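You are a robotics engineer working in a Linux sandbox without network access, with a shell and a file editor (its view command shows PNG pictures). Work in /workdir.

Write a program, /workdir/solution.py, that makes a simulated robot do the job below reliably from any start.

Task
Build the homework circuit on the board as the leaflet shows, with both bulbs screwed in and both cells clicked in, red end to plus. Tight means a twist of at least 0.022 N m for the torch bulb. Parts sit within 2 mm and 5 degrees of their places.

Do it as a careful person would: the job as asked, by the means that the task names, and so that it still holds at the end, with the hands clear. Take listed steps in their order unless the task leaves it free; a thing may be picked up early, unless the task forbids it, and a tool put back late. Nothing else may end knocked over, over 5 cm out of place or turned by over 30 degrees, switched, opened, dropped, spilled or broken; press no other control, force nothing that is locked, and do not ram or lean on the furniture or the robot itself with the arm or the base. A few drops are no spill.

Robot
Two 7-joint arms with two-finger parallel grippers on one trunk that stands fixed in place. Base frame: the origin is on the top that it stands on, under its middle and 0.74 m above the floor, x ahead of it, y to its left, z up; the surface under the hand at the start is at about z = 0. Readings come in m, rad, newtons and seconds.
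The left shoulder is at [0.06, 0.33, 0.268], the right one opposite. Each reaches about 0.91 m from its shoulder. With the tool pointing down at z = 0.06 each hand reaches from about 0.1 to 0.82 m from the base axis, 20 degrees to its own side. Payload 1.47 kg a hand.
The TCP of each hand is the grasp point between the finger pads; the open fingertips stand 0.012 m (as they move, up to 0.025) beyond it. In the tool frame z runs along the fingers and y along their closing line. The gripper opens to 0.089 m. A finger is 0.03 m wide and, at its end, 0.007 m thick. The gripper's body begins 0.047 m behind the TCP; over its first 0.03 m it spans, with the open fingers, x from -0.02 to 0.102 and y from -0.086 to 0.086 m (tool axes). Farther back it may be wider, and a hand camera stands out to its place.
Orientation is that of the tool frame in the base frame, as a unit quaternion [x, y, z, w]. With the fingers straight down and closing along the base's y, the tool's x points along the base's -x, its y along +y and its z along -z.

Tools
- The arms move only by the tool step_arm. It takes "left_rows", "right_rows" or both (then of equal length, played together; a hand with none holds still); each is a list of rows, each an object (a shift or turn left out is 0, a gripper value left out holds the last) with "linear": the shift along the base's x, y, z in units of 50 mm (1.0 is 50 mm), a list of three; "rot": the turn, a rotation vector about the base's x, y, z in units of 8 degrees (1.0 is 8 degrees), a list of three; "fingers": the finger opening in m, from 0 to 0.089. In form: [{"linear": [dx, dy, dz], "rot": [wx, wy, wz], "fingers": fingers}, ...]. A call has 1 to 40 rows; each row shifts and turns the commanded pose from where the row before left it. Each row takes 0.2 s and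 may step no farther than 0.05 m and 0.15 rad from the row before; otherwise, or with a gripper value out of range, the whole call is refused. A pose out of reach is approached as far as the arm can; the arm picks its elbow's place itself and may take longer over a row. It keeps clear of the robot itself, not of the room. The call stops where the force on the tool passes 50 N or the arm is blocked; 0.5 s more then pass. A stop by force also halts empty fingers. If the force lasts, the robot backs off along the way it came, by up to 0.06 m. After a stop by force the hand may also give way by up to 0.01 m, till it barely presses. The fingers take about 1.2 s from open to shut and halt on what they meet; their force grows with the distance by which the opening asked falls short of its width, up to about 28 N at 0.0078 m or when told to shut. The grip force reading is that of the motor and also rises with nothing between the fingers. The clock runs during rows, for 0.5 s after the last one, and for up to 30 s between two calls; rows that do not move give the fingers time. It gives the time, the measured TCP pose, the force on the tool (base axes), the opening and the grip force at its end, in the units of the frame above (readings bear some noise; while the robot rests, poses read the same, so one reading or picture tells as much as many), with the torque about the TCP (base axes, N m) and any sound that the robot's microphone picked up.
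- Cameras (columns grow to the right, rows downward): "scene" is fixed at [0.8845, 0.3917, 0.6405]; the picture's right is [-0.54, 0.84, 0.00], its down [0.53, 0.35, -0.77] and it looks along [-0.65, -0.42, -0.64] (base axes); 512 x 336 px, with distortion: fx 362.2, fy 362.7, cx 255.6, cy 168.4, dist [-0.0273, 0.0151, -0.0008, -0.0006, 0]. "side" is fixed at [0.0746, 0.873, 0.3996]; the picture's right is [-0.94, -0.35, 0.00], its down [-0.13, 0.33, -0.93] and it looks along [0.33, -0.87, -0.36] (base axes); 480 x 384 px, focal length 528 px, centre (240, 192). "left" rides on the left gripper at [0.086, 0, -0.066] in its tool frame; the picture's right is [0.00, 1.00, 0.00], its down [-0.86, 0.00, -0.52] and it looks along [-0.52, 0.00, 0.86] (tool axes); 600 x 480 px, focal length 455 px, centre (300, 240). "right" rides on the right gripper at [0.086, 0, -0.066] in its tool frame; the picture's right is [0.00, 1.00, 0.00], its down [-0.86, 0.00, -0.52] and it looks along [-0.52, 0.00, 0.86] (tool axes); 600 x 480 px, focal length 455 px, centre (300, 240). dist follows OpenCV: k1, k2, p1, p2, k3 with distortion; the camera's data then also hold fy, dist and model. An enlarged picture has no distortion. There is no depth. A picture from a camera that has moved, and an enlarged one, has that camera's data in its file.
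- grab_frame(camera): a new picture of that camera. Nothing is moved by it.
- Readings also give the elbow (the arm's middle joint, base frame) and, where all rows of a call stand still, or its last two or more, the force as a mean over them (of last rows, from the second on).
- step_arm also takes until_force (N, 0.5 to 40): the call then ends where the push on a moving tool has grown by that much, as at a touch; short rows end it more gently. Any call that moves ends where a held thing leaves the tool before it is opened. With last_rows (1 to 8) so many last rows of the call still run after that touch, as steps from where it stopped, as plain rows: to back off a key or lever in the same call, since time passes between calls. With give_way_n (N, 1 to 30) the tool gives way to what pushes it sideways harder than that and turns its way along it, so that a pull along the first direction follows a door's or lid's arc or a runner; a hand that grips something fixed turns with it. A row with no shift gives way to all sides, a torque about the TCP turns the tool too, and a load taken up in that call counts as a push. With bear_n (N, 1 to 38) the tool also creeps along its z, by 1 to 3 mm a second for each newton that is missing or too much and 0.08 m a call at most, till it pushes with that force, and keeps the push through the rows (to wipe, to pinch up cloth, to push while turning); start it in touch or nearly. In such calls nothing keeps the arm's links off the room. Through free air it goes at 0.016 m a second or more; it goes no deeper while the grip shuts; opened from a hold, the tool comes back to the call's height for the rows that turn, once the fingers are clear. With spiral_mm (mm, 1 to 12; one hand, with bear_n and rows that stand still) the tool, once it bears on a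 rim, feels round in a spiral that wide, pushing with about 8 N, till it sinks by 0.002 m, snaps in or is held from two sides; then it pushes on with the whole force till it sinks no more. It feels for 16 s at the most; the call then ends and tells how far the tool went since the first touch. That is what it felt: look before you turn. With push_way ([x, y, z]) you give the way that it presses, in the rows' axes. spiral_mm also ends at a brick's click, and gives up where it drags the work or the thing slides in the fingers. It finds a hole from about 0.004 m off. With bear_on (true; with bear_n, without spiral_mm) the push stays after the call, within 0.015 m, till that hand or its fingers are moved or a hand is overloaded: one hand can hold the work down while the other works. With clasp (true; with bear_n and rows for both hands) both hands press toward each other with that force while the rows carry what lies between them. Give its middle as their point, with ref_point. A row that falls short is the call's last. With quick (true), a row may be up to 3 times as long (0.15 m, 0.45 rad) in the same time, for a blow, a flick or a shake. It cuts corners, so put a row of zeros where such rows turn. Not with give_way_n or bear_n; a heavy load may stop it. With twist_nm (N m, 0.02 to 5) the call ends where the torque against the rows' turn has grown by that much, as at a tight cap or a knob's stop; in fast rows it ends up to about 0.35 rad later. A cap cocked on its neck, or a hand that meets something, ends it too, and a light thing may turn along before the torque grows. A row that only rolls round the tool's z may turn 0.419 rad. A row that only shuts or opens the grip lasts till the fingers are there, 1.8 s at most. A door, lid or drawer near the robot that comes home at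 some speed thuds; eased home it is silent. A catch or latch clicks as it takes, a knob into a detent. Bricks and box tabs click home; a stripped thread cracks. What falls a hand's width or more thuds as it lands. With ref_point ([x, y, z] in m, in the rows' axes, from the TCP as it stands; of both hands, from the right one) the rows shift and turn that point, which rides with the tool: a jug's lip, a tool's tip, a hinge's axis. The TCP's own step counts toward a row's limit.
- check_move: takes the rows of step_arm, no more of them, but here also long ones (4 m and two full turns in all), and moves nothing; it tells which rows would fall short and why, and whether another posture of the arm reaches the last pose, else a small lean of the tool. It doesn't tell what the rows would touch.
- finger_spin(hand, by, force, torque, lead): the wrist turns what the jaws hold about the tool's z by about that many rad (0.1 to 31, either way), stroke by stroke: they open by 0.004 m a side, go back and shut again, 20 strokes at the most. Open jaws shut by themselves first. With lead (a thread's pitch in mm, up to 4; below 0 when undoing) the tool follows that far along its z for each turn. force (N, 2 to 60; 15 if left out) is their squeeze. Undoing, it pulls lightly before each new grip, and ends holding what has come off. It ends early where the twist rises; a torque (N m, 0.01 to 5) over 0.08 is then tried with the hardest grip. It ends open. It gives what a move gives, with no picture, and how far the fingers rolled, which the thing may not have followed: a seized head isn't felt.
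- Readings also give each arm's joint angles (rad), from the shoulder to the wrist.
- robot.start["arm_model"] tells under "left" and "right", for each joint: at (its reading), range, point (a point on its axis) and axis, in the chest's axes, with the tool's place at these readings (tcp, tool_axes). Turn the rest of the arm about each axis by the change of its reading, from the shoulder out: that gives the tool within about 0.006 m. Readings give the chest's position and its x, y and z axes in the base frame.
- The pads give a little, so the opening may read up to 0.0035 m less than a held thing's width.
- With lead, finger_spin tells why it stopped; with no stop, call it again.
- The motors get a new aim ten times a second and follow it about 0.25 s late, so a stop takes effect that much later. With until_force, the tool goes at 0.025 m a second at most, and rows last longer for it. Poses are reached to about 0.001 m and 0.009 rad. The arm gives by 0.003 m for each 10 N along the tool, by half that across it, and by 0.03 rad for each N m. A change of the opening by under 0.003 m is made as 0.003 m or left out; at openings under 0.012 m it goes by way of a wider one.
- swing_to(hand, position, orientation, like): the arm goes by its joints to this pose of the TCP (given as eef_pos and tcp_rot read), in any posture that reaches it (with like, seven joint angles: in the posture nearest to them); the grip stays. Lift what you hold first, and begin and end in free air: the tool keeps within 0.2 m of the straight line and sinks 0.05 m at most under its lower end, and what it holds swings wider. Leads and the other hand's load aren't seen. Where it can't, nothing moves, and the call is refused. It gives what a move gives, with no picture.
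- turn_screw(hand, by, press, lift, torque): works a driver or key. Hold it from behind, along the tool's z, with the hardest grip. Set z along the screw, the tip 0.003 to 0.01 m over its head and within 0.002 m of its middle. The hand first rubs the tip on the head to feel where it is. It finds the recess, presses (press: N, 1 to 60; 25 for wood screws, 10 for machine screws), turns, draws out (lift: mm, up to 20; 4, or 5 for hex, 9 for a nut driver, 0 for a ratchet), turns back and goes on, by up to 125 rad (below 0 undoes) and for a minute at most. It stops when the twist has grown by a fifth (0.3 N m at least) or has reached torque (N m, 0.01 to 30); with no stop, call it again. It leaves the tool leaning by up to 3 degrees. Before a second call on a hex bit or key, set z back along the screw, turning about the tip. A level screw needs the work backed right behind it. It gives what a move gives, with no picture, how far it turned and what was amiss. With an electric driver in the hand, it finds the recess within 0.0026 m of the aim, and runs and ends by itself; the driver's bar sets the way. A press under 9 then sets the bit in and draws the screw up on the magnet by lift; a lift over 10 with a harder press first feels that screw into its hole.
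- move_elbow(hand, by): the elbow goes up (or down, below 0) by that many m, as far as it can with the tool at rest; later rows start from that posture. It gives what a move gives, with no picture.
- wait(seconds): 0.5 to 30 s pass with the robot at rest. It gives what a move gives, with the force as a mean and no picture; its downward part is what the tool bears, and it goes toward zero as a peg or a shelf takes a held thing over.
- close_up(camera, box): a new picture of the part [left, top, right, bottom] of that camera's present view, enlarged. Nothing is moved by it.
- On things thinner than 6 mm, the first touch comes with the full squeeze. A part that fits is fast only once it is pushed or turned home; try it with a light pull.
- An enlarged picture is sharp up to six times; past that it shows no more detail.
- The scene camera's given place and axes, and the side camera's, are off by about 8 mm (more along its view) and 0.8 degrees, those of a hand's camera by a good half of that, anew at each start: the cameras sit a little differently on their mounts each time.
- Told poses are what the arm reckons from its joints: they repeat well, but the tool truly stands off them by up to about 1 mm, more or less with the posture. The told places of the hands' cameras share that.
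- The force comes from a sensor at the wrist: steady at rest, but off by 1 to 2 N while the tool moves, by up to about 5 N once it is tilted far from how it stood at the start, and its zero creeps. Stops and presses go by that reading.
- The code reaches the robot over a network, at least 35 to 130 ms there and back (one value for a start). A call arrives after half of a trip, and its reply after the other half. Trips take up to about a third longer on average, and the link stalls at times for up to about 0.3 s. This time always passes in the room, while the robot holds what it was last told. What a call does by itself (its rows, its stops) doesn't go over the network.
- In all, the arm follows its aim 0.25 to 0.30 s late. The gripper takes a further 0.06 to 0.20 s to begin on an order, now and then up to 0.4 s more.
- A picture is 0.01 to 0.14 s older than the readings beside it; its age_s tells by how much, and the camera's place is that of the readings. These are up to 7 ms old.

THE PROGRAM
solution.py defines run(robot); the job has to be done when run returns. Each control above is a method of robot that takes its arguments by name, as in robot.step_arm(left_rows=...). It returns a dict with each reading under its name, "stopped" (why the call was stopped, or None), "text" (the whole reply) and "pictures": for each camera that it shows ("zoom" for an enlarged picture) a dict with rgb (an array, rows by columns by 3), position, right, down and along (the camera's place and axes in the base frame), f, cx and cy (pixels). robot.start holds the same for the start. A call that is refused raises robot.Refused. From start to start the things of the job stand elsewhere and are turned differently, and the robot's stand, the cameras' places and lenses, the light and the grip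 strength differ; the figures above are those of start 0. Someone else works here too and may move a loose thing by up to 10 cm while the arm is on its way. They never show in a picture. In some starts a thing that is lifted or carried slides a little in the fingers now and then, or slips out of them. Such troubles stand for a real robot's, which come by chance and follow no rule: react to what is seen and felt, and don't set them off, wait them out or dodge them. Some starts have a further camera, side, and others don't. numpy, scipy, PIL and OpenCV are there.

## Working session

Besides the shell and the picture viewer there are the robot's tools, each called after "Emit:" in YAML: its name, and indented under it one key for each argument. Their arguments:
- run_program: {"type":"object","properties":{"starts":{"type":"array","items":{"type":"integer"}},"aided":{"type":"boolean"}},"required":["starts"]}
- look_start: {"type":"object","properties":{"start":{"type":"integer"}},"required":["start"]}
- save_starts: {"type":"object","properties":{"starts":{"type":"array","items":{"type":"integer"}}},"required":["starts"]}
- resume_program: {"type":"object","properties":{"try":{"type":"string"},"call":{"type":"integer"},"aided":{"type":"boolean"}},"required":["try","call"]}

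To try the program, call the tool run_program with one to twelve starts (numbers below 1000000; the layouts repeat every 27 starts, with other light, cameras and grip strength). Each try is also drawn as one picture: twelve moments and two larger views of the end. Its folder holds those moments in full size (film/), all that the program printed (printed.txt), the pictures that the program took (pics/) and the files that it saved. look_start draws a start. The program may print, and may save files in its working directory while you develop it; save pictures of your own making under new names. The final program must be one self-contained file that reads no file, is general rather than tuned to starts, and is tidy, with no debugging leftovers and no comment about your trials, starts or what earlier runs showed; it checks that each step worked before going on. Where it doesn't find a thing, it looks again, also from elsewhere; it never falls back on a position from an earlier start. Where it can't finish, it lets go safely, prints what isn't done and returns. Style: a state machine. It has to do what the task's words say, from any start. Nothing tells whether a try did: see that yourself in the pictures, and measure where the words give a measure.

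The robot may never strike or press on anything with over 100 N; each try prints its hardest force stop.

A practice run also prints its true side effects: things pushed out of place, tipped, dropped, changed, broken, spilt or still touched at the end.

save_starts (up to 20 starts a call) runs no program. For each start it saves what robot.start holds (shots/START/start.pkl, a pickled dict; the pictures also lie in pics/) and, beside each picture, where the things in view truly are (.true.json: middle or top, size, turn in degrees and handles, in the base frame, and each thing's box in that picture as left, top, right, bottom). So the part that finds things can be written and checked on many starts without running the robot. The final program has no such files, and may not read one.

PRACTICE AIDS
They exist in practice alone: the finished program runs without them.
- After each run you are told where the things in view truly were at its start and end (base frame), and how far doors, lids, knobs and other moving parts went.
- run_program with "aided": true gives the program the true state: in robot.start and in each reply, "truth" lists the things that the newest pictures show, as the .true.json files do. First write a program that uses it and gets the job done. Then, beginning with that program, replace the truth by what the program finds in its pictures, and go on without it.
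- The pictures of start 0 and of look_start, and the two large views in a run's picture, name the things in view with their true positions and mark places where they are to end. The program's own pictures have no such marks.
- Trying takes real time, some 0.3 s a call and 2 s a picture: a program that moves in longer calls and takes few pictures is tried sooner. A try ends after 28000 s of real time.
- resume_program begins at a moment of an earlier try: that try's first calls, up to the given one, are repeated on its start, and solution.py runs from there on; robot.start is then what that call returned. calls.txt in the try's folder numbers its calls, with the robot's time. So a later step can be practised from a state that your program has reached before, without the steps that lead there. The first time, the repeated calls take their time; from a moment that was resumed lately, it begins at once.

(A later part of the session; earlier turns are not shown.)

```bash
cd /workdir && cat src/g_room.py src/h_arm.py
```

```text
# ---------------------------------------------------------------------------------------------------------------------
# What the arms must keep clear of
# ---------------------------------------------------------------------------------------------------------------------

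CLUTTER_TOP = 0.3
UNDER_SHOULDER = 0.18
CELL_SIZE = 0.004
LAYER = 0.006
WOODWORK_TOP = 0.035
BASE_COLUMN = (0.063, 0.27)
BASE_GUARD = (np.array([0.018, 0, 0.057]), np.array([-0.0115, 0, 0.25]), 0.071)
LINK_MARGIN = 0.014
SELF_MARGIN = 0.025
TRUNK_COLUMNS = ((0.065, 0.115), (0.025, 2.0))


def column_distance(points, place, radius, top):
    beside, above = np.linalg.norm(points[..., :2] - place, axis=-1) - radius, points[..., 2] - top
    return np.hypot(np.maximum(beside, 0), np.maximum(above, 0)) + np.minimum(np.maximum(beside, above), 0)


def capsule_distance(points, start, end, radius):
    share = np.clip((points - start) @ (end - start) / ((end - start) @ (end - start)), 0, 1)
    return np.linalg.norm(points - start - share[..., None] * (end - start), axis=-1) - radius


def silhouettes(view, boxes, margin):
    mask = np.zeros(view.rgb.shape[:2], np.uint8)
    for box in boxes:
        corners = Box(box.pose, box.half + margin).corners()
        if ((corners - view.eye) @ view.pose[:3, 2]).min() > 0.01:
            cv2.fillConvexPoly(mask, cv2.convexHull(np.round(view.project(corners)).astype(np.int32)), 1)
    return mask > 0


def woodwork(view):
    """Which pixels show wood, and which of them show a lighter wood than the table's."""
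    colours = cv2.GaussianBlur(view.colours(), None, 1.0)
    hue, saturation, value = cv2.split(cv2.cvtColor(colours, cv2.COLOR_RGB2HSV))
    wood = likeness(colours, "wood") > 0.5
    if wood.sum() < 1000:
        return wood, wood
    around = cv2.blur(value * wood, (151, 151)) / (cv2.blur(wood.astype(np.float32), (151, 151)) + 1e-3)
    saturation = saturation * value / (value + 6)
    richer, brighter = saturation - np.median(saturation[wood]), value / np.median(value[wood])
    wood &= (richer > -0.17) & ((richer < 0.06) | (brighter < 1.35))
    return wood, wood & (brighter > 1.25) & (value > 1.15 * around)


class Room:
    """The things on the table: the board and the parts as boxes, all else as heights on a grid.

    Only one arm is busy at a time; the other one keeps to its resting place.
    """

    def __init__(self):
        self.arms, self.parts, self.busy = [], [], None
        self.board = self.origin = self.places = self.heights = self.to_wood = self.field = None

    def expect(self, board):
        """Takes the table around the board to be full of things, except under the arms' shoulders."""
        self.board = board
        self.origin = np.array([-0.2, board[1, 3] - 0.8])
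        self.places = self.origin + np.moveaxis(np.mgrid[:275, :400], 0, -1) * CELL_SIZE
        self.heights = np.full(self.places.shape[:2], CLUTTER_TOP)
        self.to_wood = np.ones(self.heights.shape)
        near_board = abs(self.places[..., 1] - board[1, 3]) < 0.6
        for arm in self.arms:
            offset = self.places - arm.chain.shoulder[:2]
            self.heights[(np.linalg.norm(offset, axis=-1) < 0.2) & (near_board | (offset[..., 0] < 0.1))] = UNDER_SHOULDER
        self.measure()

    def columns(self):
        return ([(arm.chain.shoulder[:2], *BASE_COLUMN) for arm in self.arms]
                + [(np.zeros(2), *size) for size in TRUNK_COLUMNS])

    def board_boxes(self):
        plate = Box.between((*-BOARD_HALF, -BOARD_TOP), (*BOARD_HALF, 0))
        return [box.moved(self.board) for box in (plate, *CRADLE_BOXES)]

    def carve(self, views):
        """Lowers the heights wherever a view looks through to the bare table, the board or a part."""
        shape = self.heights.shape
        levels = np.arange(0.003, CLUTTER_TOP, LAYER)
        free, blocked = np.zeros((2, len(levels), *shape), np.uint8)
        bright, plain = np.zeros((2, *shape))
        known = self.board_boxes() + [box for part in self.parts for box in part.boxes()]
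        for view in views:
            hidden = silhouettes(view, view.fingers(), 0.003)
            wood, lighter = woodwork(view)
            bare = cv2.erode((wood | silhouettes(view, known, 0.005)).astype(np.uint8), np.ones((5, 5))) * ~hidden
            verdict = np.dstack([bare, (bare == 0) & ~hidden]).astype(np.uint8) * 255
            for index, level in enumerate(levels):
                flat = view.plan(verdict, self.origin, CELL_SIZE, shape, level) > 128
                free[index] += flat[..., 0]
                blocked[index] += flat[..., 1]
            bright += view.plan((lighter & ~hidden).astype(np.float32), self.origin, CELL_SIZE, shape, 0.008)
            plain += view.plan((wood & ~lighter & ~hidden).astype(np.float32), self.origin, CELL_SIZE, shape, 0.008)
        standing = np.logical_and.accumulate(free == 0)
        reach = ndimage.maximum_filter(standing, (5, 13, 13))
        solid = standing | ((free == 0) & (blocked >= 3) & reach)
        heights = (solid * (levels + LAYER / 2)[:, None, None].astype(np.float32)).max(0)
        for place, radius, _ in self.columns():
            heights[np.linalg.norm(self.places - place, axis=-1) < max(radius + 0.025, 0.05)] = 0
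        self.heights = np.minimum(self.heights, heights)
        wooden = ndimage.binary_fill_holes(ndimage.binary_closing((bright > plain) | (heights > 0.03), iterations=3))
        self.to_wood = ndimage.distance_transform_edt(~ndimage.binary_opening(wooden, iterations=3)) * CELL_SIZE
        self.measure()

    def measure(self):
        """Tabulates the distance from the heights."""
        levels = np.arange(0, CLUTTER_TOP + 0.1, LAYER)
        squares = np.full((len(levels), *self.heights.shape), 1.0, np.float32)
        for index, level in enumerate(levels[levels < self.heights.max()]):
            beside = cv2.distanceTransform((self.heights <= level + 1e-4).astype(np.uint8), cv2.DIST_L2, 5)
            beside = (np.clip(beside, 0.5, 100) - 0.5) * CELL_SIZE
            above = np.maximum(levels[index:] - level - LAYER, 0).astype(np.float32)
            np.minimum(squares[index:], beside ** 2 + above[:, None, None] ** 2, out=squares[index:])
        self.field = np.sqrt(squares)

    def cells(self, points):
        return np.moveaxis((points[..., :2] - self.origin) / CELL_SIZE, -1, 0)

    def wood_distance(self, points):
        """How far points are, seen from above, from the low wooden things that the heights leave out."""
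        return ndimage.map_coordinates(self.to_wood, self.cells(points), order=1, mode="nearest")

    def clearance(self, centres, radii, ignore=()):
        """How far each ball keeps from the table and from the things on it."""
        levels = centres[..., 2]
        room = ndimage.map_coordinates(self.field, [levels / LAYER, *self.cells(centres)], order=1, mode="nearest")
        room = np.minimum(room, levels)
        low = levels - radii < 0.09
        points = centres[low]
        if len(points):
            near = np.hypot(self.wood_distance(points), np.maximum(points[:, 2] - WOODWORK_TOP, 0))
            near[np.broadcast_to(radii, low.shape)[low] < 0.015] = 1.0
            span = Box.between(points.min(0), points.max(0))
            parts = [part for part in self.parts if part not in ignore and span.distance(part.pose[:3, 3]) < 0.1]
            for box in self.board_boxes() + [box for part in parts for box in part.boxes()]:
                near = np.minimum(near, box.distance(points))
            on_board = apply(inverse(self.board), points)
            among = on_board[:, 2] < 0.025
            near[among] = np.minimum(near[among], column_distance(on_board[among, None], PINS, *PIN_SIZE).min(1))
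            room[low] = np.minimum(room[low], near)
        return room - radii

    def fixed_clearance(self, centres, radii):
        """How far each ball keeps from the arms' bases and from the trunk."""
        return np.min([column_distance(centres, *column) for column in self.columns()], axis=0) - radii

    def guard_clearance(self, tools, gap):
        """By how much the robot's own guard lets the hand take these poses."""
        balls = guard_balls(gap)
        return np.min([capsule_distance(apply(tools, balls[:, :3]) - arm.chain.shoulder * (1, 1, 0), *BASE_GUARD)
                       - balls[:, 3] for arm in self.arms], axis=(0, -1))

    def arm_clearance(self, arm, postures, gap, ignore):
        centres, radii = arm.chain.balls(postures, np.vstack([hand_balls(gap), arm.load]))
        fixed = self.fixed_clearance(centres, radii + LINK_MARGIN * (radii > 0.04))[:, UPPER_ARM.stop:]
        room = np.min([self.clearance(centres, radii, ignore).min(1), fixed.min(1),
                       self.guard_clearance(arm.chain.tool_pose(postures), gap)], axis=0)
        pairs = [(centres[:, LOWER_ARM], radii[LOWER_ARM], centres[:, UPPER_ARM], radii[UPPER_ARM])]
        pairs += [(centres, radii, *other.chain.balls(other.rest[None], hand_balls(other.gap)[::3]))
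                  for other in self.arms if other is not arm]
        for a, a_radii, b, b_radii in pairs:
            squares = (a * a).sum(-1)[..., None] + (b * b).sum(-1)[:, None] - 2 * a @ np.swapaxes(b, 1, 2)
            room = np.minimum(room, (np.sqrt(np.maximum(squares, 0)) - a_radii[:, None] - b_radii).min((1, 2))
                              - SELF_MARGIN)
        return room


# ---------------------------------------------------------------------------------------------------------------------
# Moving an arm
# ---------------------------------------------------------------------------------------------------------------------

ROW_SHIFT = 0.05
ROW_TURN = 8 * DEG
JOINT_EFFORT = np.array([1.0, 1.0, 0.8, 0.8, 0.5, 0.5, 0.3])
ROUTE_ROOM = 0.02
AMONG_PARTS = 0.08
NO_LOAD = np.zeros((0, 4))


class Trouble(Exception):
    """A step did not work."""


class NoRoute(Trouble):
    """An arm cannot be sent where it is wanted."""


class Arm:
    def __init__(self, robot, hand, room):
        self.robot, self.hand, self.room = robot, hand, room
        self.chain = Chain(robot.start, hand)
        self.camera = Camera()
        self.reply = robot.start
        self.aim = self.tool
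        self.load = NO_LOAD
        self.rest = self.posture
        self.dice = np.random.default_rng(0)
        room.arms.append(self)

    def reading(self, name):
        return np.array(self.reply[f"{self.hand}_{name}"])

    @property
    def tool(self):
        return frame(self.reading("eef_pos"), Rotation.from_quat(self.reading("tcp_rot")).as_matrix())

    @property
    def posture(self):
        return self.reading("joint angles")

    @property
    def gap(self):
        return float(self.reading("finger_gap"))

    def call(self, control, **arguments):
        try:
            self.reply = getattr(self.robot, control)(**arguments)
        except self.robot.Refused as refusal:
            raise NoRoute(f"{control} was refused: {refusal}") from refusal
        return self.reply["stopped"]

    def step(self, rows, **options):
        return self.call("step_arm", **{f"{self.hand}_rows": rows}, **options)

    def rows(self, tools):
        return [{"linear": list((b - a)[:3, 3] / ROW_SHIFT), "rot": list(rotation_vector(b @ inverse(a)) / ROW_TURN)}
                for a, b in zip([self.aim, *tools], tools)]

    def follow(self, tools, **options):
        """Moves the tool through these poses, and tells whether it got to the last."""
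        stopped = self.step(self.rows(tools) + [{}], **options)
        arrived = not stopped and close_to(self.tool, tools[-1], 0.004, 3 * DEG)
        self.aim = tools[-1] if arrived else self.tool
        return arrived

    def line(self, goal, stride=0.015, **options):
        way, spin = (goal - self.aim)[:3, 3], rotation_vector(goal @ inverse(self.aim))
        count = int(np.clip(np.ceil(max(np.linalg.norm(way) / stride, np.linalg.norm(spin) / 0.1)), 1, 36))
        shares = np.linspace(0, 1, count + 1)[1:]
        return self.follow([shift(*share * way) @ self.aim @ turn(*share * spin @ self.aim[:3, :3]) for share in shares],
                           **options)

    def back_off(self, way):
        return self.line(shift(*way) @ self.aim, stride=0.01)

    def lift(self, height):
        return self.back_off((0, 0, height))

    def rise(self):
        """Goes straight up if the fingers are down among the parts."""
        if self.tool[2, 3] < AMONG_PARTS:
            self.lift(AMONG_PARTS + 0.005 - self.tool[2, 3])

    def lower(self, goal, force, stride=0.004):
        """Moves gently toward the goal till it is there or the push has grown by this force."""
        return self.line(goal, stride, until_force=force)

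    def set_fingers(self, gap):
        self.step([{"fingers": float(gap)}])
        self.step([{}] * 2)

    def look(self):
        return View(self.robot.grab_frame(camera=self.hand)["pictures"][self.hand], self.camera, self.gap)

    def clearance(self, postures, gap=None, ignore=()):
        """By how much the arm and its load keep clear of everything in each posture."""
        return self.room.arm_clearance(self, postures, self.gap if gap is None else gap, ignore)

    def best_posture(self, tool, gap=None, room=0.0, ignore=()):
        """The easiest clear posture for a tool pose and its cost, or None."""
        postures = self.chain.postures(tool)
        costs = self.chain.strain(postures) + 0.15 * np.linalg.norm((postures - self.posture) * JOINT_EFFORT, axis=1)
        order = costs.argsort()[:40:2]
        clear = order[self.clearance(postures[order], gap, ignore) >= room] if len(order) else order
        return (postures[clear[0]], costs[clear[0]]) if len(clear) else None

    def waypoints(self, start, goal):
        """Postures by way of which the arm may go: its ends lifted, and others strewn between them."""
        lifts = np.array([shift(z=0.04 * step) for step in range(1, 9)])
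        ends = np.vstack([start, goal] + [self.chain.along(posture, lifts @ self.chain.tool_pose(posture))[1:]
                                          for posture in (start, goal)])
        a, b = ends[self.dice.integers(len(ends), size=(2, 160))]
        strewn = a + (b - a) * self.dice.random((160, 1)) + self.dice.normal(size=(160, 7)) * np.geomspace(
            0.1, 0.7, 160)[:, None]
        strewn = np.clip(strewn, self.chain.low + 0.15, self.chain.high - 0.15)
        return np.vstack([ends, strewn[self.clearance(strewn) >= ROUTE_ROOM]])

    def route(self, goal):
        """Postures joined by clear straight stretches that lead to the goal posture, the lower the better."""
        nodes = np.array([self.posture, goal])
        ends = self.chain.tool_pose(nodes)[:, :3, 3]
        slack = np.minimum(self.clearance(nodes), 0) - 0.001

        def is_clear(a, b):
            postures = np.linspace(a, b, 3 + int(np.linalg.norm((b - a) * JOINT_EFFORT) / 0.025))
            away = np.linalg.norm(self.chain.tool_pose(postures)[:, None, :3, 3] - ends, axis=-1)
            return (self.clearance(postures) >= np.minimum((slack + 0.15 * away).min(1), ROUTE_ROOM)).all()

        if is_clear(*nodes):
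            return nodes
        nodes = self.waypoints(*nodes)
        tools = self.chain.tool_pose(nodes)
        toll = 0.1 + 2 * tools[:, 2, 3] * (len(self.load) > 0) + 0.5 * (1 + tools[:, 2, 2])
        costs = np.linalg.norm((nodes[:, None] - nodes) * JOINT_EFFORT, axis=-1) + toll[:, None] + toll
        checked = {}
        for _ in range(600):
            before = dijkstra(costs, indices=0, return_predecessors=True)[1]
            if before[1] < 0:
                break
            path = [1]
            while path[0] != 0:
                path.insert(0, before[path[0]])
            for leg in zip(path, path[1:]):
                checked[leg] = checked.get(leg) or is_clear(*nodes[list(leg)])
                if not checked[leg]:
                    costs[leg] = costs[leg[::-1]] = np.inf
                    break
            else:
                return nodes[path]
        raise NoRoute("there is no clear way for the arm")

    def hop(self, posture):
        """Goes to a posture close by, by the joints or else by rows, and tells whether the arm has taken it."""
        tool = self.chain.tool_pose(posture)
        try:
            stopped = self.call("swing_to", hand=self.hand, position=list(tool[:3, 3]), like=list(posture),
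                                orientation=list(Rotation.from_matrix(tool[:3, :3]).as_quat()))
            self.aim = self.tool if stopped else tool
        except NoRoute:
            tools = self.chain.tool_pose(np.linspace(self.posture, posture, 31)[1:])
            if "every row is in reach" not in self.robot.check_move(**{f"{self.hand}_rows": self.rows(tools)})["text"]:
                raise
            stopped = not self.follow(tools)
        if stopped:
            raise Trouble(f"the {self.hand} arm did not get to where it was sent: {self.reply['stopped']}")
        return abs(self.posture - posture).max() < 0.2

    def travel(self, goal):
        """Goes to a posture in hops so short that the arm keeps to a checked route."""
        for _ in range(3):
            nodes = self.route(goal)
            if self.room.busy not in (None, self):
                self.room.busy.park()
            self.room.busy = self
            hops = [posture for a, b in zip(nodes, nodes[1:])
                    for posture in np.linspace(a, b, 2 + int(np.linalg.norm((b - a) * JOINT_EFFORT) / 0.7))[1:]]
            if all(map(self.hop, hops)) or close_to(self.aim, self.chain.tool_pose(goal), 0.001, DEG):
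                return
        raise NoRoute(f"the {self.hand} arm does not keep to its route")

    def go_to_best(self, choices, room=ROUTE_ROOM):
        """Goes to the best that it can reach of these (tool pose, penalty), and tells whether there was one."""
        ranked = []
        for tool, penalty in choices:
            if len(ranked) < 3 or penalty < ranked[2][0]:
                found = self.best_posture(tool, room=room)
                ranked = sorted(ranked + [(found[1] + penalty, found[0])] if found else ranked, key=lambda item: item[0])
        for _, posture in ranked[:3]:
            try:
                self.travel(posture)
                return True
            except NoRoute:
                continue
        return False

    def find_rest(self):
        """Goes up, and out to the arm's own side as far as there is room, and makes that its resting place."""
        side, stand = np.sign(self.chain.shoulder[1]), shift(*self.chain.shoulder[:2])
        choices = [(stand @ turn(z=side * out * DEG) @ shift(0.38, 0, 0.4) @ turn(z=np.pi) @ TOOL_DOWN, (80 - out) / 100)
                   for out in range(80, -21, -20)]
        if not self.go_to_best(choices):
            raise Trouble(f"the {self.hand} arm finds no way to a resting place")
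        self.rest, self.room.busy = self.posture, None

    def park(self):
        if self.room.busy is self:
            self.travel(self.rest)
            self.rest, self.room.busy = self.posture, None

    def aim_camera(self, eyes, target, rolls=np.arange(0, 360, 30) * DEG):
        """Takes the camera to the best of these (place, penalty) from which it can look at the target."""
        choices = []
        for (eye, penalty), roll in itertools.product(eyes, rolls):
            along = unit(target - eye)
            right = unit(np.cross(along, (np.cos(roll), np.sin(roll), 0)))
            tool = frame(eye, np.stack([right, np.cross(along, right), along], 1)) @ inverse(CAMERA_MOUNT)
            choices.append((tool, penalty + 1 + tool[2, 2]))
        return self.go_to_best(sorted(choices, key=lambda choice: choice[1]))
```

```bash
cd /workdir && cat src/i_plan.py src/j_scout.py
```

```text
# ---------------------------------------------------------------------------------------------------------------------
# Choosing how to move a part
# ---------------------------------------------------------------------------------------------------------------------

HOVER = 0.055
FINGER_ROOM = 0.0045
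EASY = 4.0
TIGHT = 0.0008


@dataclass(frozen=True)
class Grip:
    """A way to take a lying part: the hand's yaw against it and its lean, in degrees, and how far it is off the middle.

    At a yaw of 0 or 180 the pads meet the part's sides, at 90 or 270 its ends; other yaws serve in narrow places.
    A shallow grip keeps the fingertips above the rack's pegs or the board's pins.
    """
    yaw: int
    lean: int = 0
    offset: float = 0.0
    shallow: bool = False
    room: float = FINGER_ROOM

    @property
    def askew(self):
        return self.yaw % 90 != 0

    def footprint(self, part):
        slope = 0 if part.kind == "bulb" else -np.arcsin(part.pose[2, 0])
        return shift(*part.pose[:3, 3]) @ turn(z=heading(part.pose)) @ turn(y=slope) @ turn(z=self.yaw * DEG)

    def span(self, part):
        """From where to where the part reaches along the fingers' closing line."""
        across = apply(inverse(self.footprint(part)) @ part.pose, BODIES[part.kind])[:, 1]
        return np.array([across.min(), across.max()])

    def width(self, part):
        return np.ptp(self.span(part))

    def least_width(self, part):
        """The part's width once it has settled between the pads."""
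        return (Grip(0) if self.askew else self).width(part)

    def opening(self, part):
        return self.width(part) + 2 * self.room

    def tool(self, part):
        """The tool pose that puts the pads on the part, with the fingertips just clear of what it lies on."""
        lean = self.lean * DEG
        depth = 0.0062 if self.lean else 0.0042
        if self.shallow:
            depth = -0.0007 if part.kind in ROUND else -0.0035
        pad_x = -0.0107 * np.clip(self.lean / 35, -1, 1)
        pad_z = fingertip(self.width(part)) - (depth - (0.0155 - abs(pad_x)) * abs(np.sin(lean))) / np.cos(lean)
        return (self.footprint(part) @ shift(self.offset, self.span(part).mean()) @ turn(y=lean) @ TOOL_DOWN
                @ shift(-pad_x, 0, -pad_z))

    def covers(self, part):
        """Whether the pads reach far enough over the part to hold it."""
        if self.shallow or (self.yaw % 180 == 0 and part.kind != "bulb"):
            return True
        x, _, z = (inverse(self.tool(part)) @ part.pose)[:3, 3]
        return min(0.0155 - abs(x), fingertip(self.width(part)) - z) > (0.002 if part.kind in ROUND else -0.003)

    def cost(self):
        return 0.5 * (self.yaw % 180 != 0) + self.shallow + 60 * abs(self.offset) + 0.025 * abs(self.lean)

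    def fits_slot(self, part):
        """Whether a part taken this way can go straight to its place."""
        if self.yaw % 180 or self.shallow:
            return False
        if part.kind == "bulb":
            return self.lean >= 50
        if part.kind == "cell":
            return self.lean == 0 and abs(self.offset) < 0.008
        return part.pose[2, 2] > 0.9 and abs(self.offset) < 0.008


def combine(yaws, leans, offsets=(0.0,), **options):
    return [Grip(*choice, **options) for choice in itertools.product(yaws, leans, offsets)]


def tight_grips(part, yaws):
    """Grips for narrow places."""
    offsets = (0.0, 0.004, -0.004, 0.007, -0.007, 0.011, -0.011)
    found = combine(yaws, (0, 12, -12, 24, -24, 36, -36, 50, -50), offsets, room=0.0028)
    found += combine([yaw for yaw in yaws if yaw % 90 == 0], (0,), offsets, room=0.0028, shallow=True)
    return [grip for grip in found if grip.covers(part) and not (grip.shallow and grip.yaw % 180 and part.kind == "bulb")]


def square_grips(part):
    sides, ends, leans = (0, 180), (90, 270), (0, 15, -15, 30, -30)
    if part.kind == "bulb":
        found = combine(sides, leans) + combine(sides, (0,), (0.009, -0.009)) + combine((180,), (55, 50, 60))
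    else:
        found = combine(sides, leans, (0.0, 0.006, -0.006, 0.014, -0.014))
    found += combine(ends, leans) + combine(ends, (0,), (0.006, -0.006, 0.011, -0.011))
    if lies_raised(part):
        found += combine(sides, (0,), (0.0, 0.007, -0.007), shallow=True)
    return sorted(found, key=Grip.cost)


@dataclass
class Stance:
    """A clear tool pose, the straight way up from it, and the posture at the top of that way."""
    tool: np.ndarray
    way: np.ndarray
    hover: np.ndarray
    cost: float


@dataclass
class Move:
    """A part's way to its slot, or to a free spot on the table if there is no slot."""
    arm: Arm
    part: Part
    grip: Grip
    pick: Stance
    goal: np.ndarray
    place: Stance
    slot: Slot = None

    @property
    def cost(self):
        return self.pick.cost + self.place.cost + min(self.grip.cost(), 1.0)


def pick_total(pick):
    _, grip, stance = pick
    return stance.cost + grip.cost()


class Planner:
    def __init__(self, room):
        self.room = room
        self.failures = []

    @contextmanager
    def attempt(self, tool):
        """Counts a tool pose as failed, so that other ones are preferred, unless the block runs to its end."""
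        self.failures.append(tool)
        yield
        self.failures.pop()

    def hand_cost(self, tool, gap, ignore):
        """What it costs to have the hand at a pose: nothing in the open, and None where it would touch."""
        balls = hand_balls(gap)
        centres, radii = apply(tool, balls[:, :3]), balls[:, 3]
        room = np.minimum(self.room.clearance(centres, radii, ignore), self.room.fixed_clearance(centres, radii))
        body = radii > 0.015
        if min(room.min(), self.room.guard_clearance(tool, gap)) < TIGHT or room[body].min() < 0.004:
            return None
        failed = sum(3 * close_to(tool, failure, 0.005, 12 * DEG) + close_to(tool, failure, 0.025, 25 * DEG)
                     for failure in self.failures)
        return 100 * max(0.025 - room[body].min(), 0) + 400 * max(0.003 - room.min(), 0) + failed

    def pick_cost(self, part, grip):
        """What a grip risks beyond the hand's cost, above all by fingertips that may come down on low woodwork."""
        balls = hand_balls(grip.opening(part))
        tips = apply(grip.tool(part), balls[balls[:, 3] < 0.005, :3])
        near = np.interp(self.room.wood_distance(tips), (0, 0.01), (1, 0)) * (tips[:, 2] < 0.022)
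        return 2 * grip.askew + (0 if grip.shallow and lies_raised(part) else 3 * near.max() + 10 * near.mean())

    def stance(self, arm, tool, gap, ignore, may_slant=False):
        cost = self.hand_cost(tool, gap, ignore)
        found = cost is not None and arm.best_posture(tool, gap, TIGHT, ignore)
        if not found:
            return None
        for slant in (0, 1) if may_slant else (0,):
            way = HOVER * np.append(-slant * tool[:2, 2], 1)
            postures = arm.chain.along(found[0], [shift(*share * way) @ tool for share in (0.25, 0.5, 0.75, 1)])
            if len(postures) == 5 and arm.clearance(postures, gap, ignore).min() >= TIGHT:
                swivel = np.linalg.norm(postures[-1] - postures[0])
                return Stance(tool, way, postures[-1], cost + arm.chain.strain(postures).max() + swivel + 0.3 * slant)
        return None

    def picks(self, part, grips):
        for grip, arm in itertools.product(grips, self.room.arms):
            stance = self.stance(arm, grip.tool(part), grip.opening(part), (part,), may_slant=True)
            if stance:
                stance.cost += self.pick_cost(part, grip)
                yield arm, grip, stance

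    def seats(self, slot):
        """The poses in which a part fills a slot."""
        seat = self.room.board @ slot.pose
        if slot.kind == "bulb":
            return [seat @ turn(x=roll) for roll in np.arange(0, 360, 20) * DEG]
        return [seat] if slot.kind == "cell" else [seat, seat @ turn(z=np.pi)]

    def placing(self, arm, part, hold, gap, slot):
        """The best (seat, stance) for putting a held part into a slot, or None."""
        stances = [(seat, self.stance(arm, shift(z=slot.entry) @ seat @ inverse(hold), gap, (part,)))
                   for seat in self.seats(slot)]
        return min((item for item in stances if item[1]), key=lambda item: item[1].cost, default=None)

    def direct(self, part, slot, placings=None):
        """The best move that takes a part straight to its slot, or None."""
        best, placings = None, {} if placings is None else placings
        for arm, grip, pick in self.picks(part, [grip for grip in square_grips(part) if grip.fits_slot(part)]):
            if best and best.cost < min(grip.cost(), 1.0) + 0.7:
                break
            if (arm, grip) not in placings:
                hold = inverse(pick.tool) @ part.pose
                placings[arm, grip] = self.placing(arm, part, hold, grip.opening(part), slot)
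            if placings[arm, grip]:
                move = Move(arm, part, grip, pick, *placings[arm, grip], slot)
                best = move if best is None or move.cost < best.cost else best
        return best

    def free_spots(self, part):
        """Roomy places on the table, those on the part's way to the board first."""
        middle = self.room.board[:3, 3]
        spots = np.array([(x, middle[1] + y, 0.012) for x in np.arange(0.1, 0.5, 0.02) for y in np.arange(-0.44, 0.45, 0.02)])
        ring = [spots + (0.03 * np.cos(a), 0.03 * np.sin(a), 0.003) for a in np.arange(0, 360, 30) * DEG]
        room = self.room.clearance(np.stack([spots + (0, 0, 0.003), *ring], 1), 0.0, (part,)).min(1)
        body = self.room.fixed_clearance(spots + (0, 0, 0.08), 0.0)
        spots = spots[(room > 0.012) & (body > 0.08) & (self.room.wood_distance(spots) > 0.04)]
        costs = np.linalg.norm(spots - middle, axis=1) + 0.4 * np.linalg.norm(spots - part.pose[:3, 3], axis=1)
        chosen = []
        for spot in spots[costs.argsort()]:
            if all(np.linalg.norm(spot - other) > 0.05 for other in chosen):
                chosen.append(spot)
        return chosen[:16]

    def by_way_of_table(self, part, slot, picks, ways):
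        """The best move that lays a part where it can be taken to its slot more easily, and what both will cost."""
        best, placings = (None, np.inf), {}
        for spot, lying in itertools.product(self.free_spots(part) if picks else (), ways):
            for yaw in np.arange(0, 360, 30) * DEG:
                laid = Part(part.kind, shift(*spot[:2]) @ turn(z=yaw) @ lying)
                moves = [Move(arm, part, grip, pick, laid.pose, place) for arm, grip, pick in picks
                         for place in [self.stance(arm, laid.pose @ inverse(part.pose) @ pick.tool,
                                                   grip.opening(part), (part,))] if place]
                move = min(moves, key=lambda move: move.cost, default=None)
                if move is None or move.cost > best[1]:
                    continue
                onward = self.direct(laid, slot, placings) if lying[2, 2] > 0.7 else move
                if onward and move.cost + onward.cost < best[1]:
                    best = (move, move.cost + onward.cost)
            if best[0] and best[1] < best[0].pick.cost + EASY:
                break
        return best

    def easiest_picks(self, part, grips):
        """Each arm's best picks with these grips."""
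        costs = [self.hand_cost(grip.tool(part), grip.opening(part), (part,)) for grip in grips]
        rated = sorted(((cost + self.pick_cost(part, grip) + grip.cost(), grip)
                        for cost, grip in zip(costs, grips) if cost is not None), key=lambda item: item[0])
        picks = sorted(itertools.islice(self.picks(part, [grip for _, grip in rated]), 40), key=pick_total)
        return [pick for arm in self.room.arms for pick in [pick for pick in picks if pick[0] is arm][:3]]

    def relocation(self, part, slot):
        """The best (move, cost) by way of the table. A tipped block is rolled on the way, if there is room for it."""
        ways = lyings(part.kind)
        if part.kind in ROUND or part.pose[2, 2] > 0.7:
            picks = self.easiest_picks(part, [grip for grip in square_grips(part) if abs(grip.lean) <= 30])
            if min(map(pick_total, picks), default=np.inf) > EASY:
                picks += self.easiest_picks(part, tight_grips(part, range(0, 360, 15)))
            return self.by_way_of_table(part, slot, picks, ways[:1])
        picks = self.easiest_picks(part, combine((90, 270), (45, -45)))
        rolled = self.by_way_of_table(part, slot, picks, ways[1:3] if part.pose[2, 2] < -0.7 else ways[:1])
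        if rolled[0] and rolled[0].cost < 2 * EASY:
            return rolled
        picks = self.easiest_picks(part, tight_grips(part, (90, 270)))
        return min(rolled, self.by_way_of_table(part, slot, picks, [lying_of(part)]), key=lambda item: item[1])

    def from_above(self, place, gap, yaws, part):
        """The best (arm, stance) that has the fingertips at a place on a part, pointing down, or None."""
        tools = [shift(*place) @ shift(z=fingertip(gap)) @ turn(z=yaw) @ TOOL_DOWN for yaw in yaws]
        found = [(arm, self.stance(arm, tool, gap, (part,))) for arm in self.room.arms for tool in tools]
        return min((item for item in found if item[1]), default=None,
                   key=lambda item: item[1].cost + (item[0] is not self.room.busy))

    def plan(self, parts, slot):
        """The next move toward filling a slot with one of these parts, or None."""
        moves = [move for move in (self.direct(part, slot) for part in parts) if move]
        best = min(moves, key=lambda move: move.cost, default=None)
        if best and best.cost < EASY:
            return best
        for part in parts:
            detour, cost = self.relocation(part, slot)
            if detour and (best is None or cost + 1.0 < best.cost):
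                return detour
        return best


# ---------------------------------------------------------------------------------------------------------------------
# Looking about
# ---------------------------------------------------------------------------------------------------------------------

BEARINGS = np.array([0, 120, 240, 60, 180, 300]) * DEG
SWEEPS = 4
CLOSE_REACHES = (0.004, 0.002, 0.001, 0.001)
STEADY_SPREAD = np.array([0.0003, 0.0005, 0.00003, 0.0005, 0.0005, 0.0005])
SLID_SPREAD = np.array([0.003, 0.0005, 0.002, 0.0005, 0.03, 0.0005])


def beside(target, bearing, distance, height):
    return target + (distance * np.cos(bearing), distance * np.sin(bearing), height)


class Scout:
    """Takes the hand cameras about the table and keeps the room up to date with what they show."""

    def __init__(self, robot, room):
        self.robot, self.room = robot, room
        self.board_fits = []

    def rough_board(self):
        """The board's rough pose from the first camera that shows it, or None."""
        for name in sorted(self.robot.start["pictures"], key=lambda name: name != "scene"):
            for picture in (self.robot.start["pictures"][name], self.robot.grab_frame(camera=name)["pictures"][name]):
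                pose, score = find_board(View(picture, Camera()))
                if score > 0.45:
                    return pose
        return None

    def view(self, arm, target, eye, roll=None, give=(0, 0.1, -0.1, 0.2, 0.3)):
        """A view of the target from about this eye, which may give toward the arm's base, or None."""
        toward = unit((arm.chain.shoulder - target) * (1, 1, 0))
        eyes = [(eye + toward * way, 6 * abs(way)) for way in give]
        rolls = np.arange(0, 360, 30) * DEG if roll is None else roll + np.arange(-30, 31, 15) * DEG
        if not arm.aim_camera(eyes, target, rolls):
            return None
        if arm.gap < 0.08 and arm.clearance(arm.posture[None], WIDE_OPEN)[0] > 0.01:
            arm.set_fingers(WIDE_OPEN)
        return arm.look()

    def views(self, sights):
        """Views for these (target, eye), each by the nearer arm or else by the farther one."""
        def rank(eye):
            return sorted(self.room.arms, key=lambda arm: np.linalg.norm(arm.chain.shoulder - eye))

        taken = []
        for target, eye in sorted(sights, key=lambda sight: rank(sight[1])[0] is not self.room.busy):
            view = next(filter(None, (self.view(arm, target, eye) for arm in rank(eye))), None)
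            taken += [view] if view else []
        return taken

    def board_views(self, arm, distance, height, fit, give):
        """Fits of the board in up to three views that are turned well apart."""
        middle, fits = self.room.board[:3, 3], []
        for bearing in BEARINGS:
            view = len(fits) < 3 and self.view(arm, middle, beside(middle, bearing, distance, height), bearing, give)
            fits += filter(None, [view and fit(view)])
        return fits

    def calibrate_from_afar(self):
        self.board_fits = []
        for arm in self.room.arms:
            fits = self.board_views(arm, 0.1, 0.46, lambda view: sight_board(view, self.room.board), (0, 0.1, -0.1, 0.2, 0.3))
            if len(fits) < 2:
                raise Trouble(f"the {arm.hand} camera did not see the board well enough")
            self.board_fits += fits
        self.room.board = calibrate(self.board_fits)
        return [fit.edges[0].view for fit in self.board_fits]

    def calibrate_closely(self):
        for arm in sorted(self.room.arms, key=lambda arm: arm is not self.room.busy):
            self.board_fits += self.board_views(arm, 0.1, 0.17, self.board_in, (0,))
        self.room.board = calibrate(self.board_fits)

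    def board_in(self, view, held=()):
        """The board's fit in a close view, or None if too little of it shows."""
        hiders = [box for part in [*self.room.parts, *held] for box in part.boxes()]
        fit = fit_board(view, self.room.board, [0.002] * 3 + [0.005] * 3, CLOSE_REACHES, hiders)
        return fit if fit.share > 0.6 else None

    def sweep(self, round_):
        """Views that cover the table about the board, from other places in each round."""
        middle, odd = self.room.board[1, 3], round_ % 2
        columns = middle + (np.arange(5 - odd) - 2 + odd / 2) * 0.22
        rows = (0.12, 0.42) if odd else (0.1, 0.32, 0.53)
        targets = [np.array([x, y, 0]) for index, y in enumerate(columns) for x in rows[::(-1) ** index]]
        sights = [(target, beside(target, 2.0 * round_, 0.05 * round_, 0.5)) for target in targets]
        if round_ == 0:
            sights += [(np.array([0.5, y, 0]), np.array([0.72, y, 0.48])) for y in columns[1:-1]]
        return self.views(sights)

    def circle(self, place):
        """Views of one place from all round."""
        return self.views([(place, beside(place, bearing, 0.1, 0.3)) for bearing in BEARINGS[:3]])

    def missing(self):
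        return NEEDED - Counter(part.kind for part in self.room.parts)

    def add_parts(self, views, fallen, strict=True):
        """Puts the missing parts that these views show into the room, and tells whether all are there now."""
        for level in (0.0, 0.016):
            for kind, count in self.missing().items():
                least = 0.85 if strict and kind == "bulb" else 0.65
                self.room.parts += find_parts(kind, count, views, self.room.parts, level, fallen, least)
        return not self.missing()

    def complete(self, views, first_round, fallen):
        """Adds to the views till they show every part."""
        for round_ in range(first_round, SWEEPS):
            if self.add_parts(views, fallen, strict=round_ < 2):
                return True
            views += self.sweep(round_)
        return self.add_parts(views, fallen=True, strict=False)

    def part_in(self, view, part, pose, spread):
        """A part's pose as a close view shows it, or None if it is not about at the pose."""
        hiders = [box for other in self.room.parts if other is not part for box in other.boxes()]
        hiders += [box.moved(self.room.board) for box in CRADLE_WALLS]
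        fit = fit_part(part.kind, [view], pose, spread, CLOSE_REACHES, hiders)
        return fit.pose if sureness(part.kind, fit, hiders)[0] > 0.55 else None

    def height_in(self, slot, views):
        """How far above its final pose the views show a slot's part, or None if they show none in the slot."""
        heights = []
        for view in views:
            fit = self.board_in(view)
            seat = (fit.pose if fit else self.room.board) @ slot.pose
            spread = np.append(abs(seat[:3, :3].T) @ (0.0003, 0.0003, 0.004), [0.005] * 3)
            pose = self.part_in(view, slot.part or Part(slot.kind, seat), shift(z=slot.entry / 2) @ seat, spread)
            if pose is not None and np.linalg.norm((pose - seat)[:2, 3]) < 0.002:
                heights.append((pose - seat)[2, 3])
        return np.median(heights) if heights else None


def hold_in(view, kind, hold):
    """A held part's pose in the tool frame. The pads keep it in their plane, but it may have slid and pitched."""
    steady = fit_part(kind, [view], view.tool @ hold, STEADY_SPREAD, (0.002, 0.001))
    spread = np.append(SLID_SPREAD[0], STEADY_SPREAD[1:]) if kind == "bulb" else SLID_SPREAD
    slid = fit_part(kind, [view], view.tool @ hold, spread, (0.008, 0.005, 0.002, 0.001))
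    return inverse(view.tool) @ (slid if slid.hits()[0] > 1.15 * steady.hits()[0] + 3 else steady).pose
```

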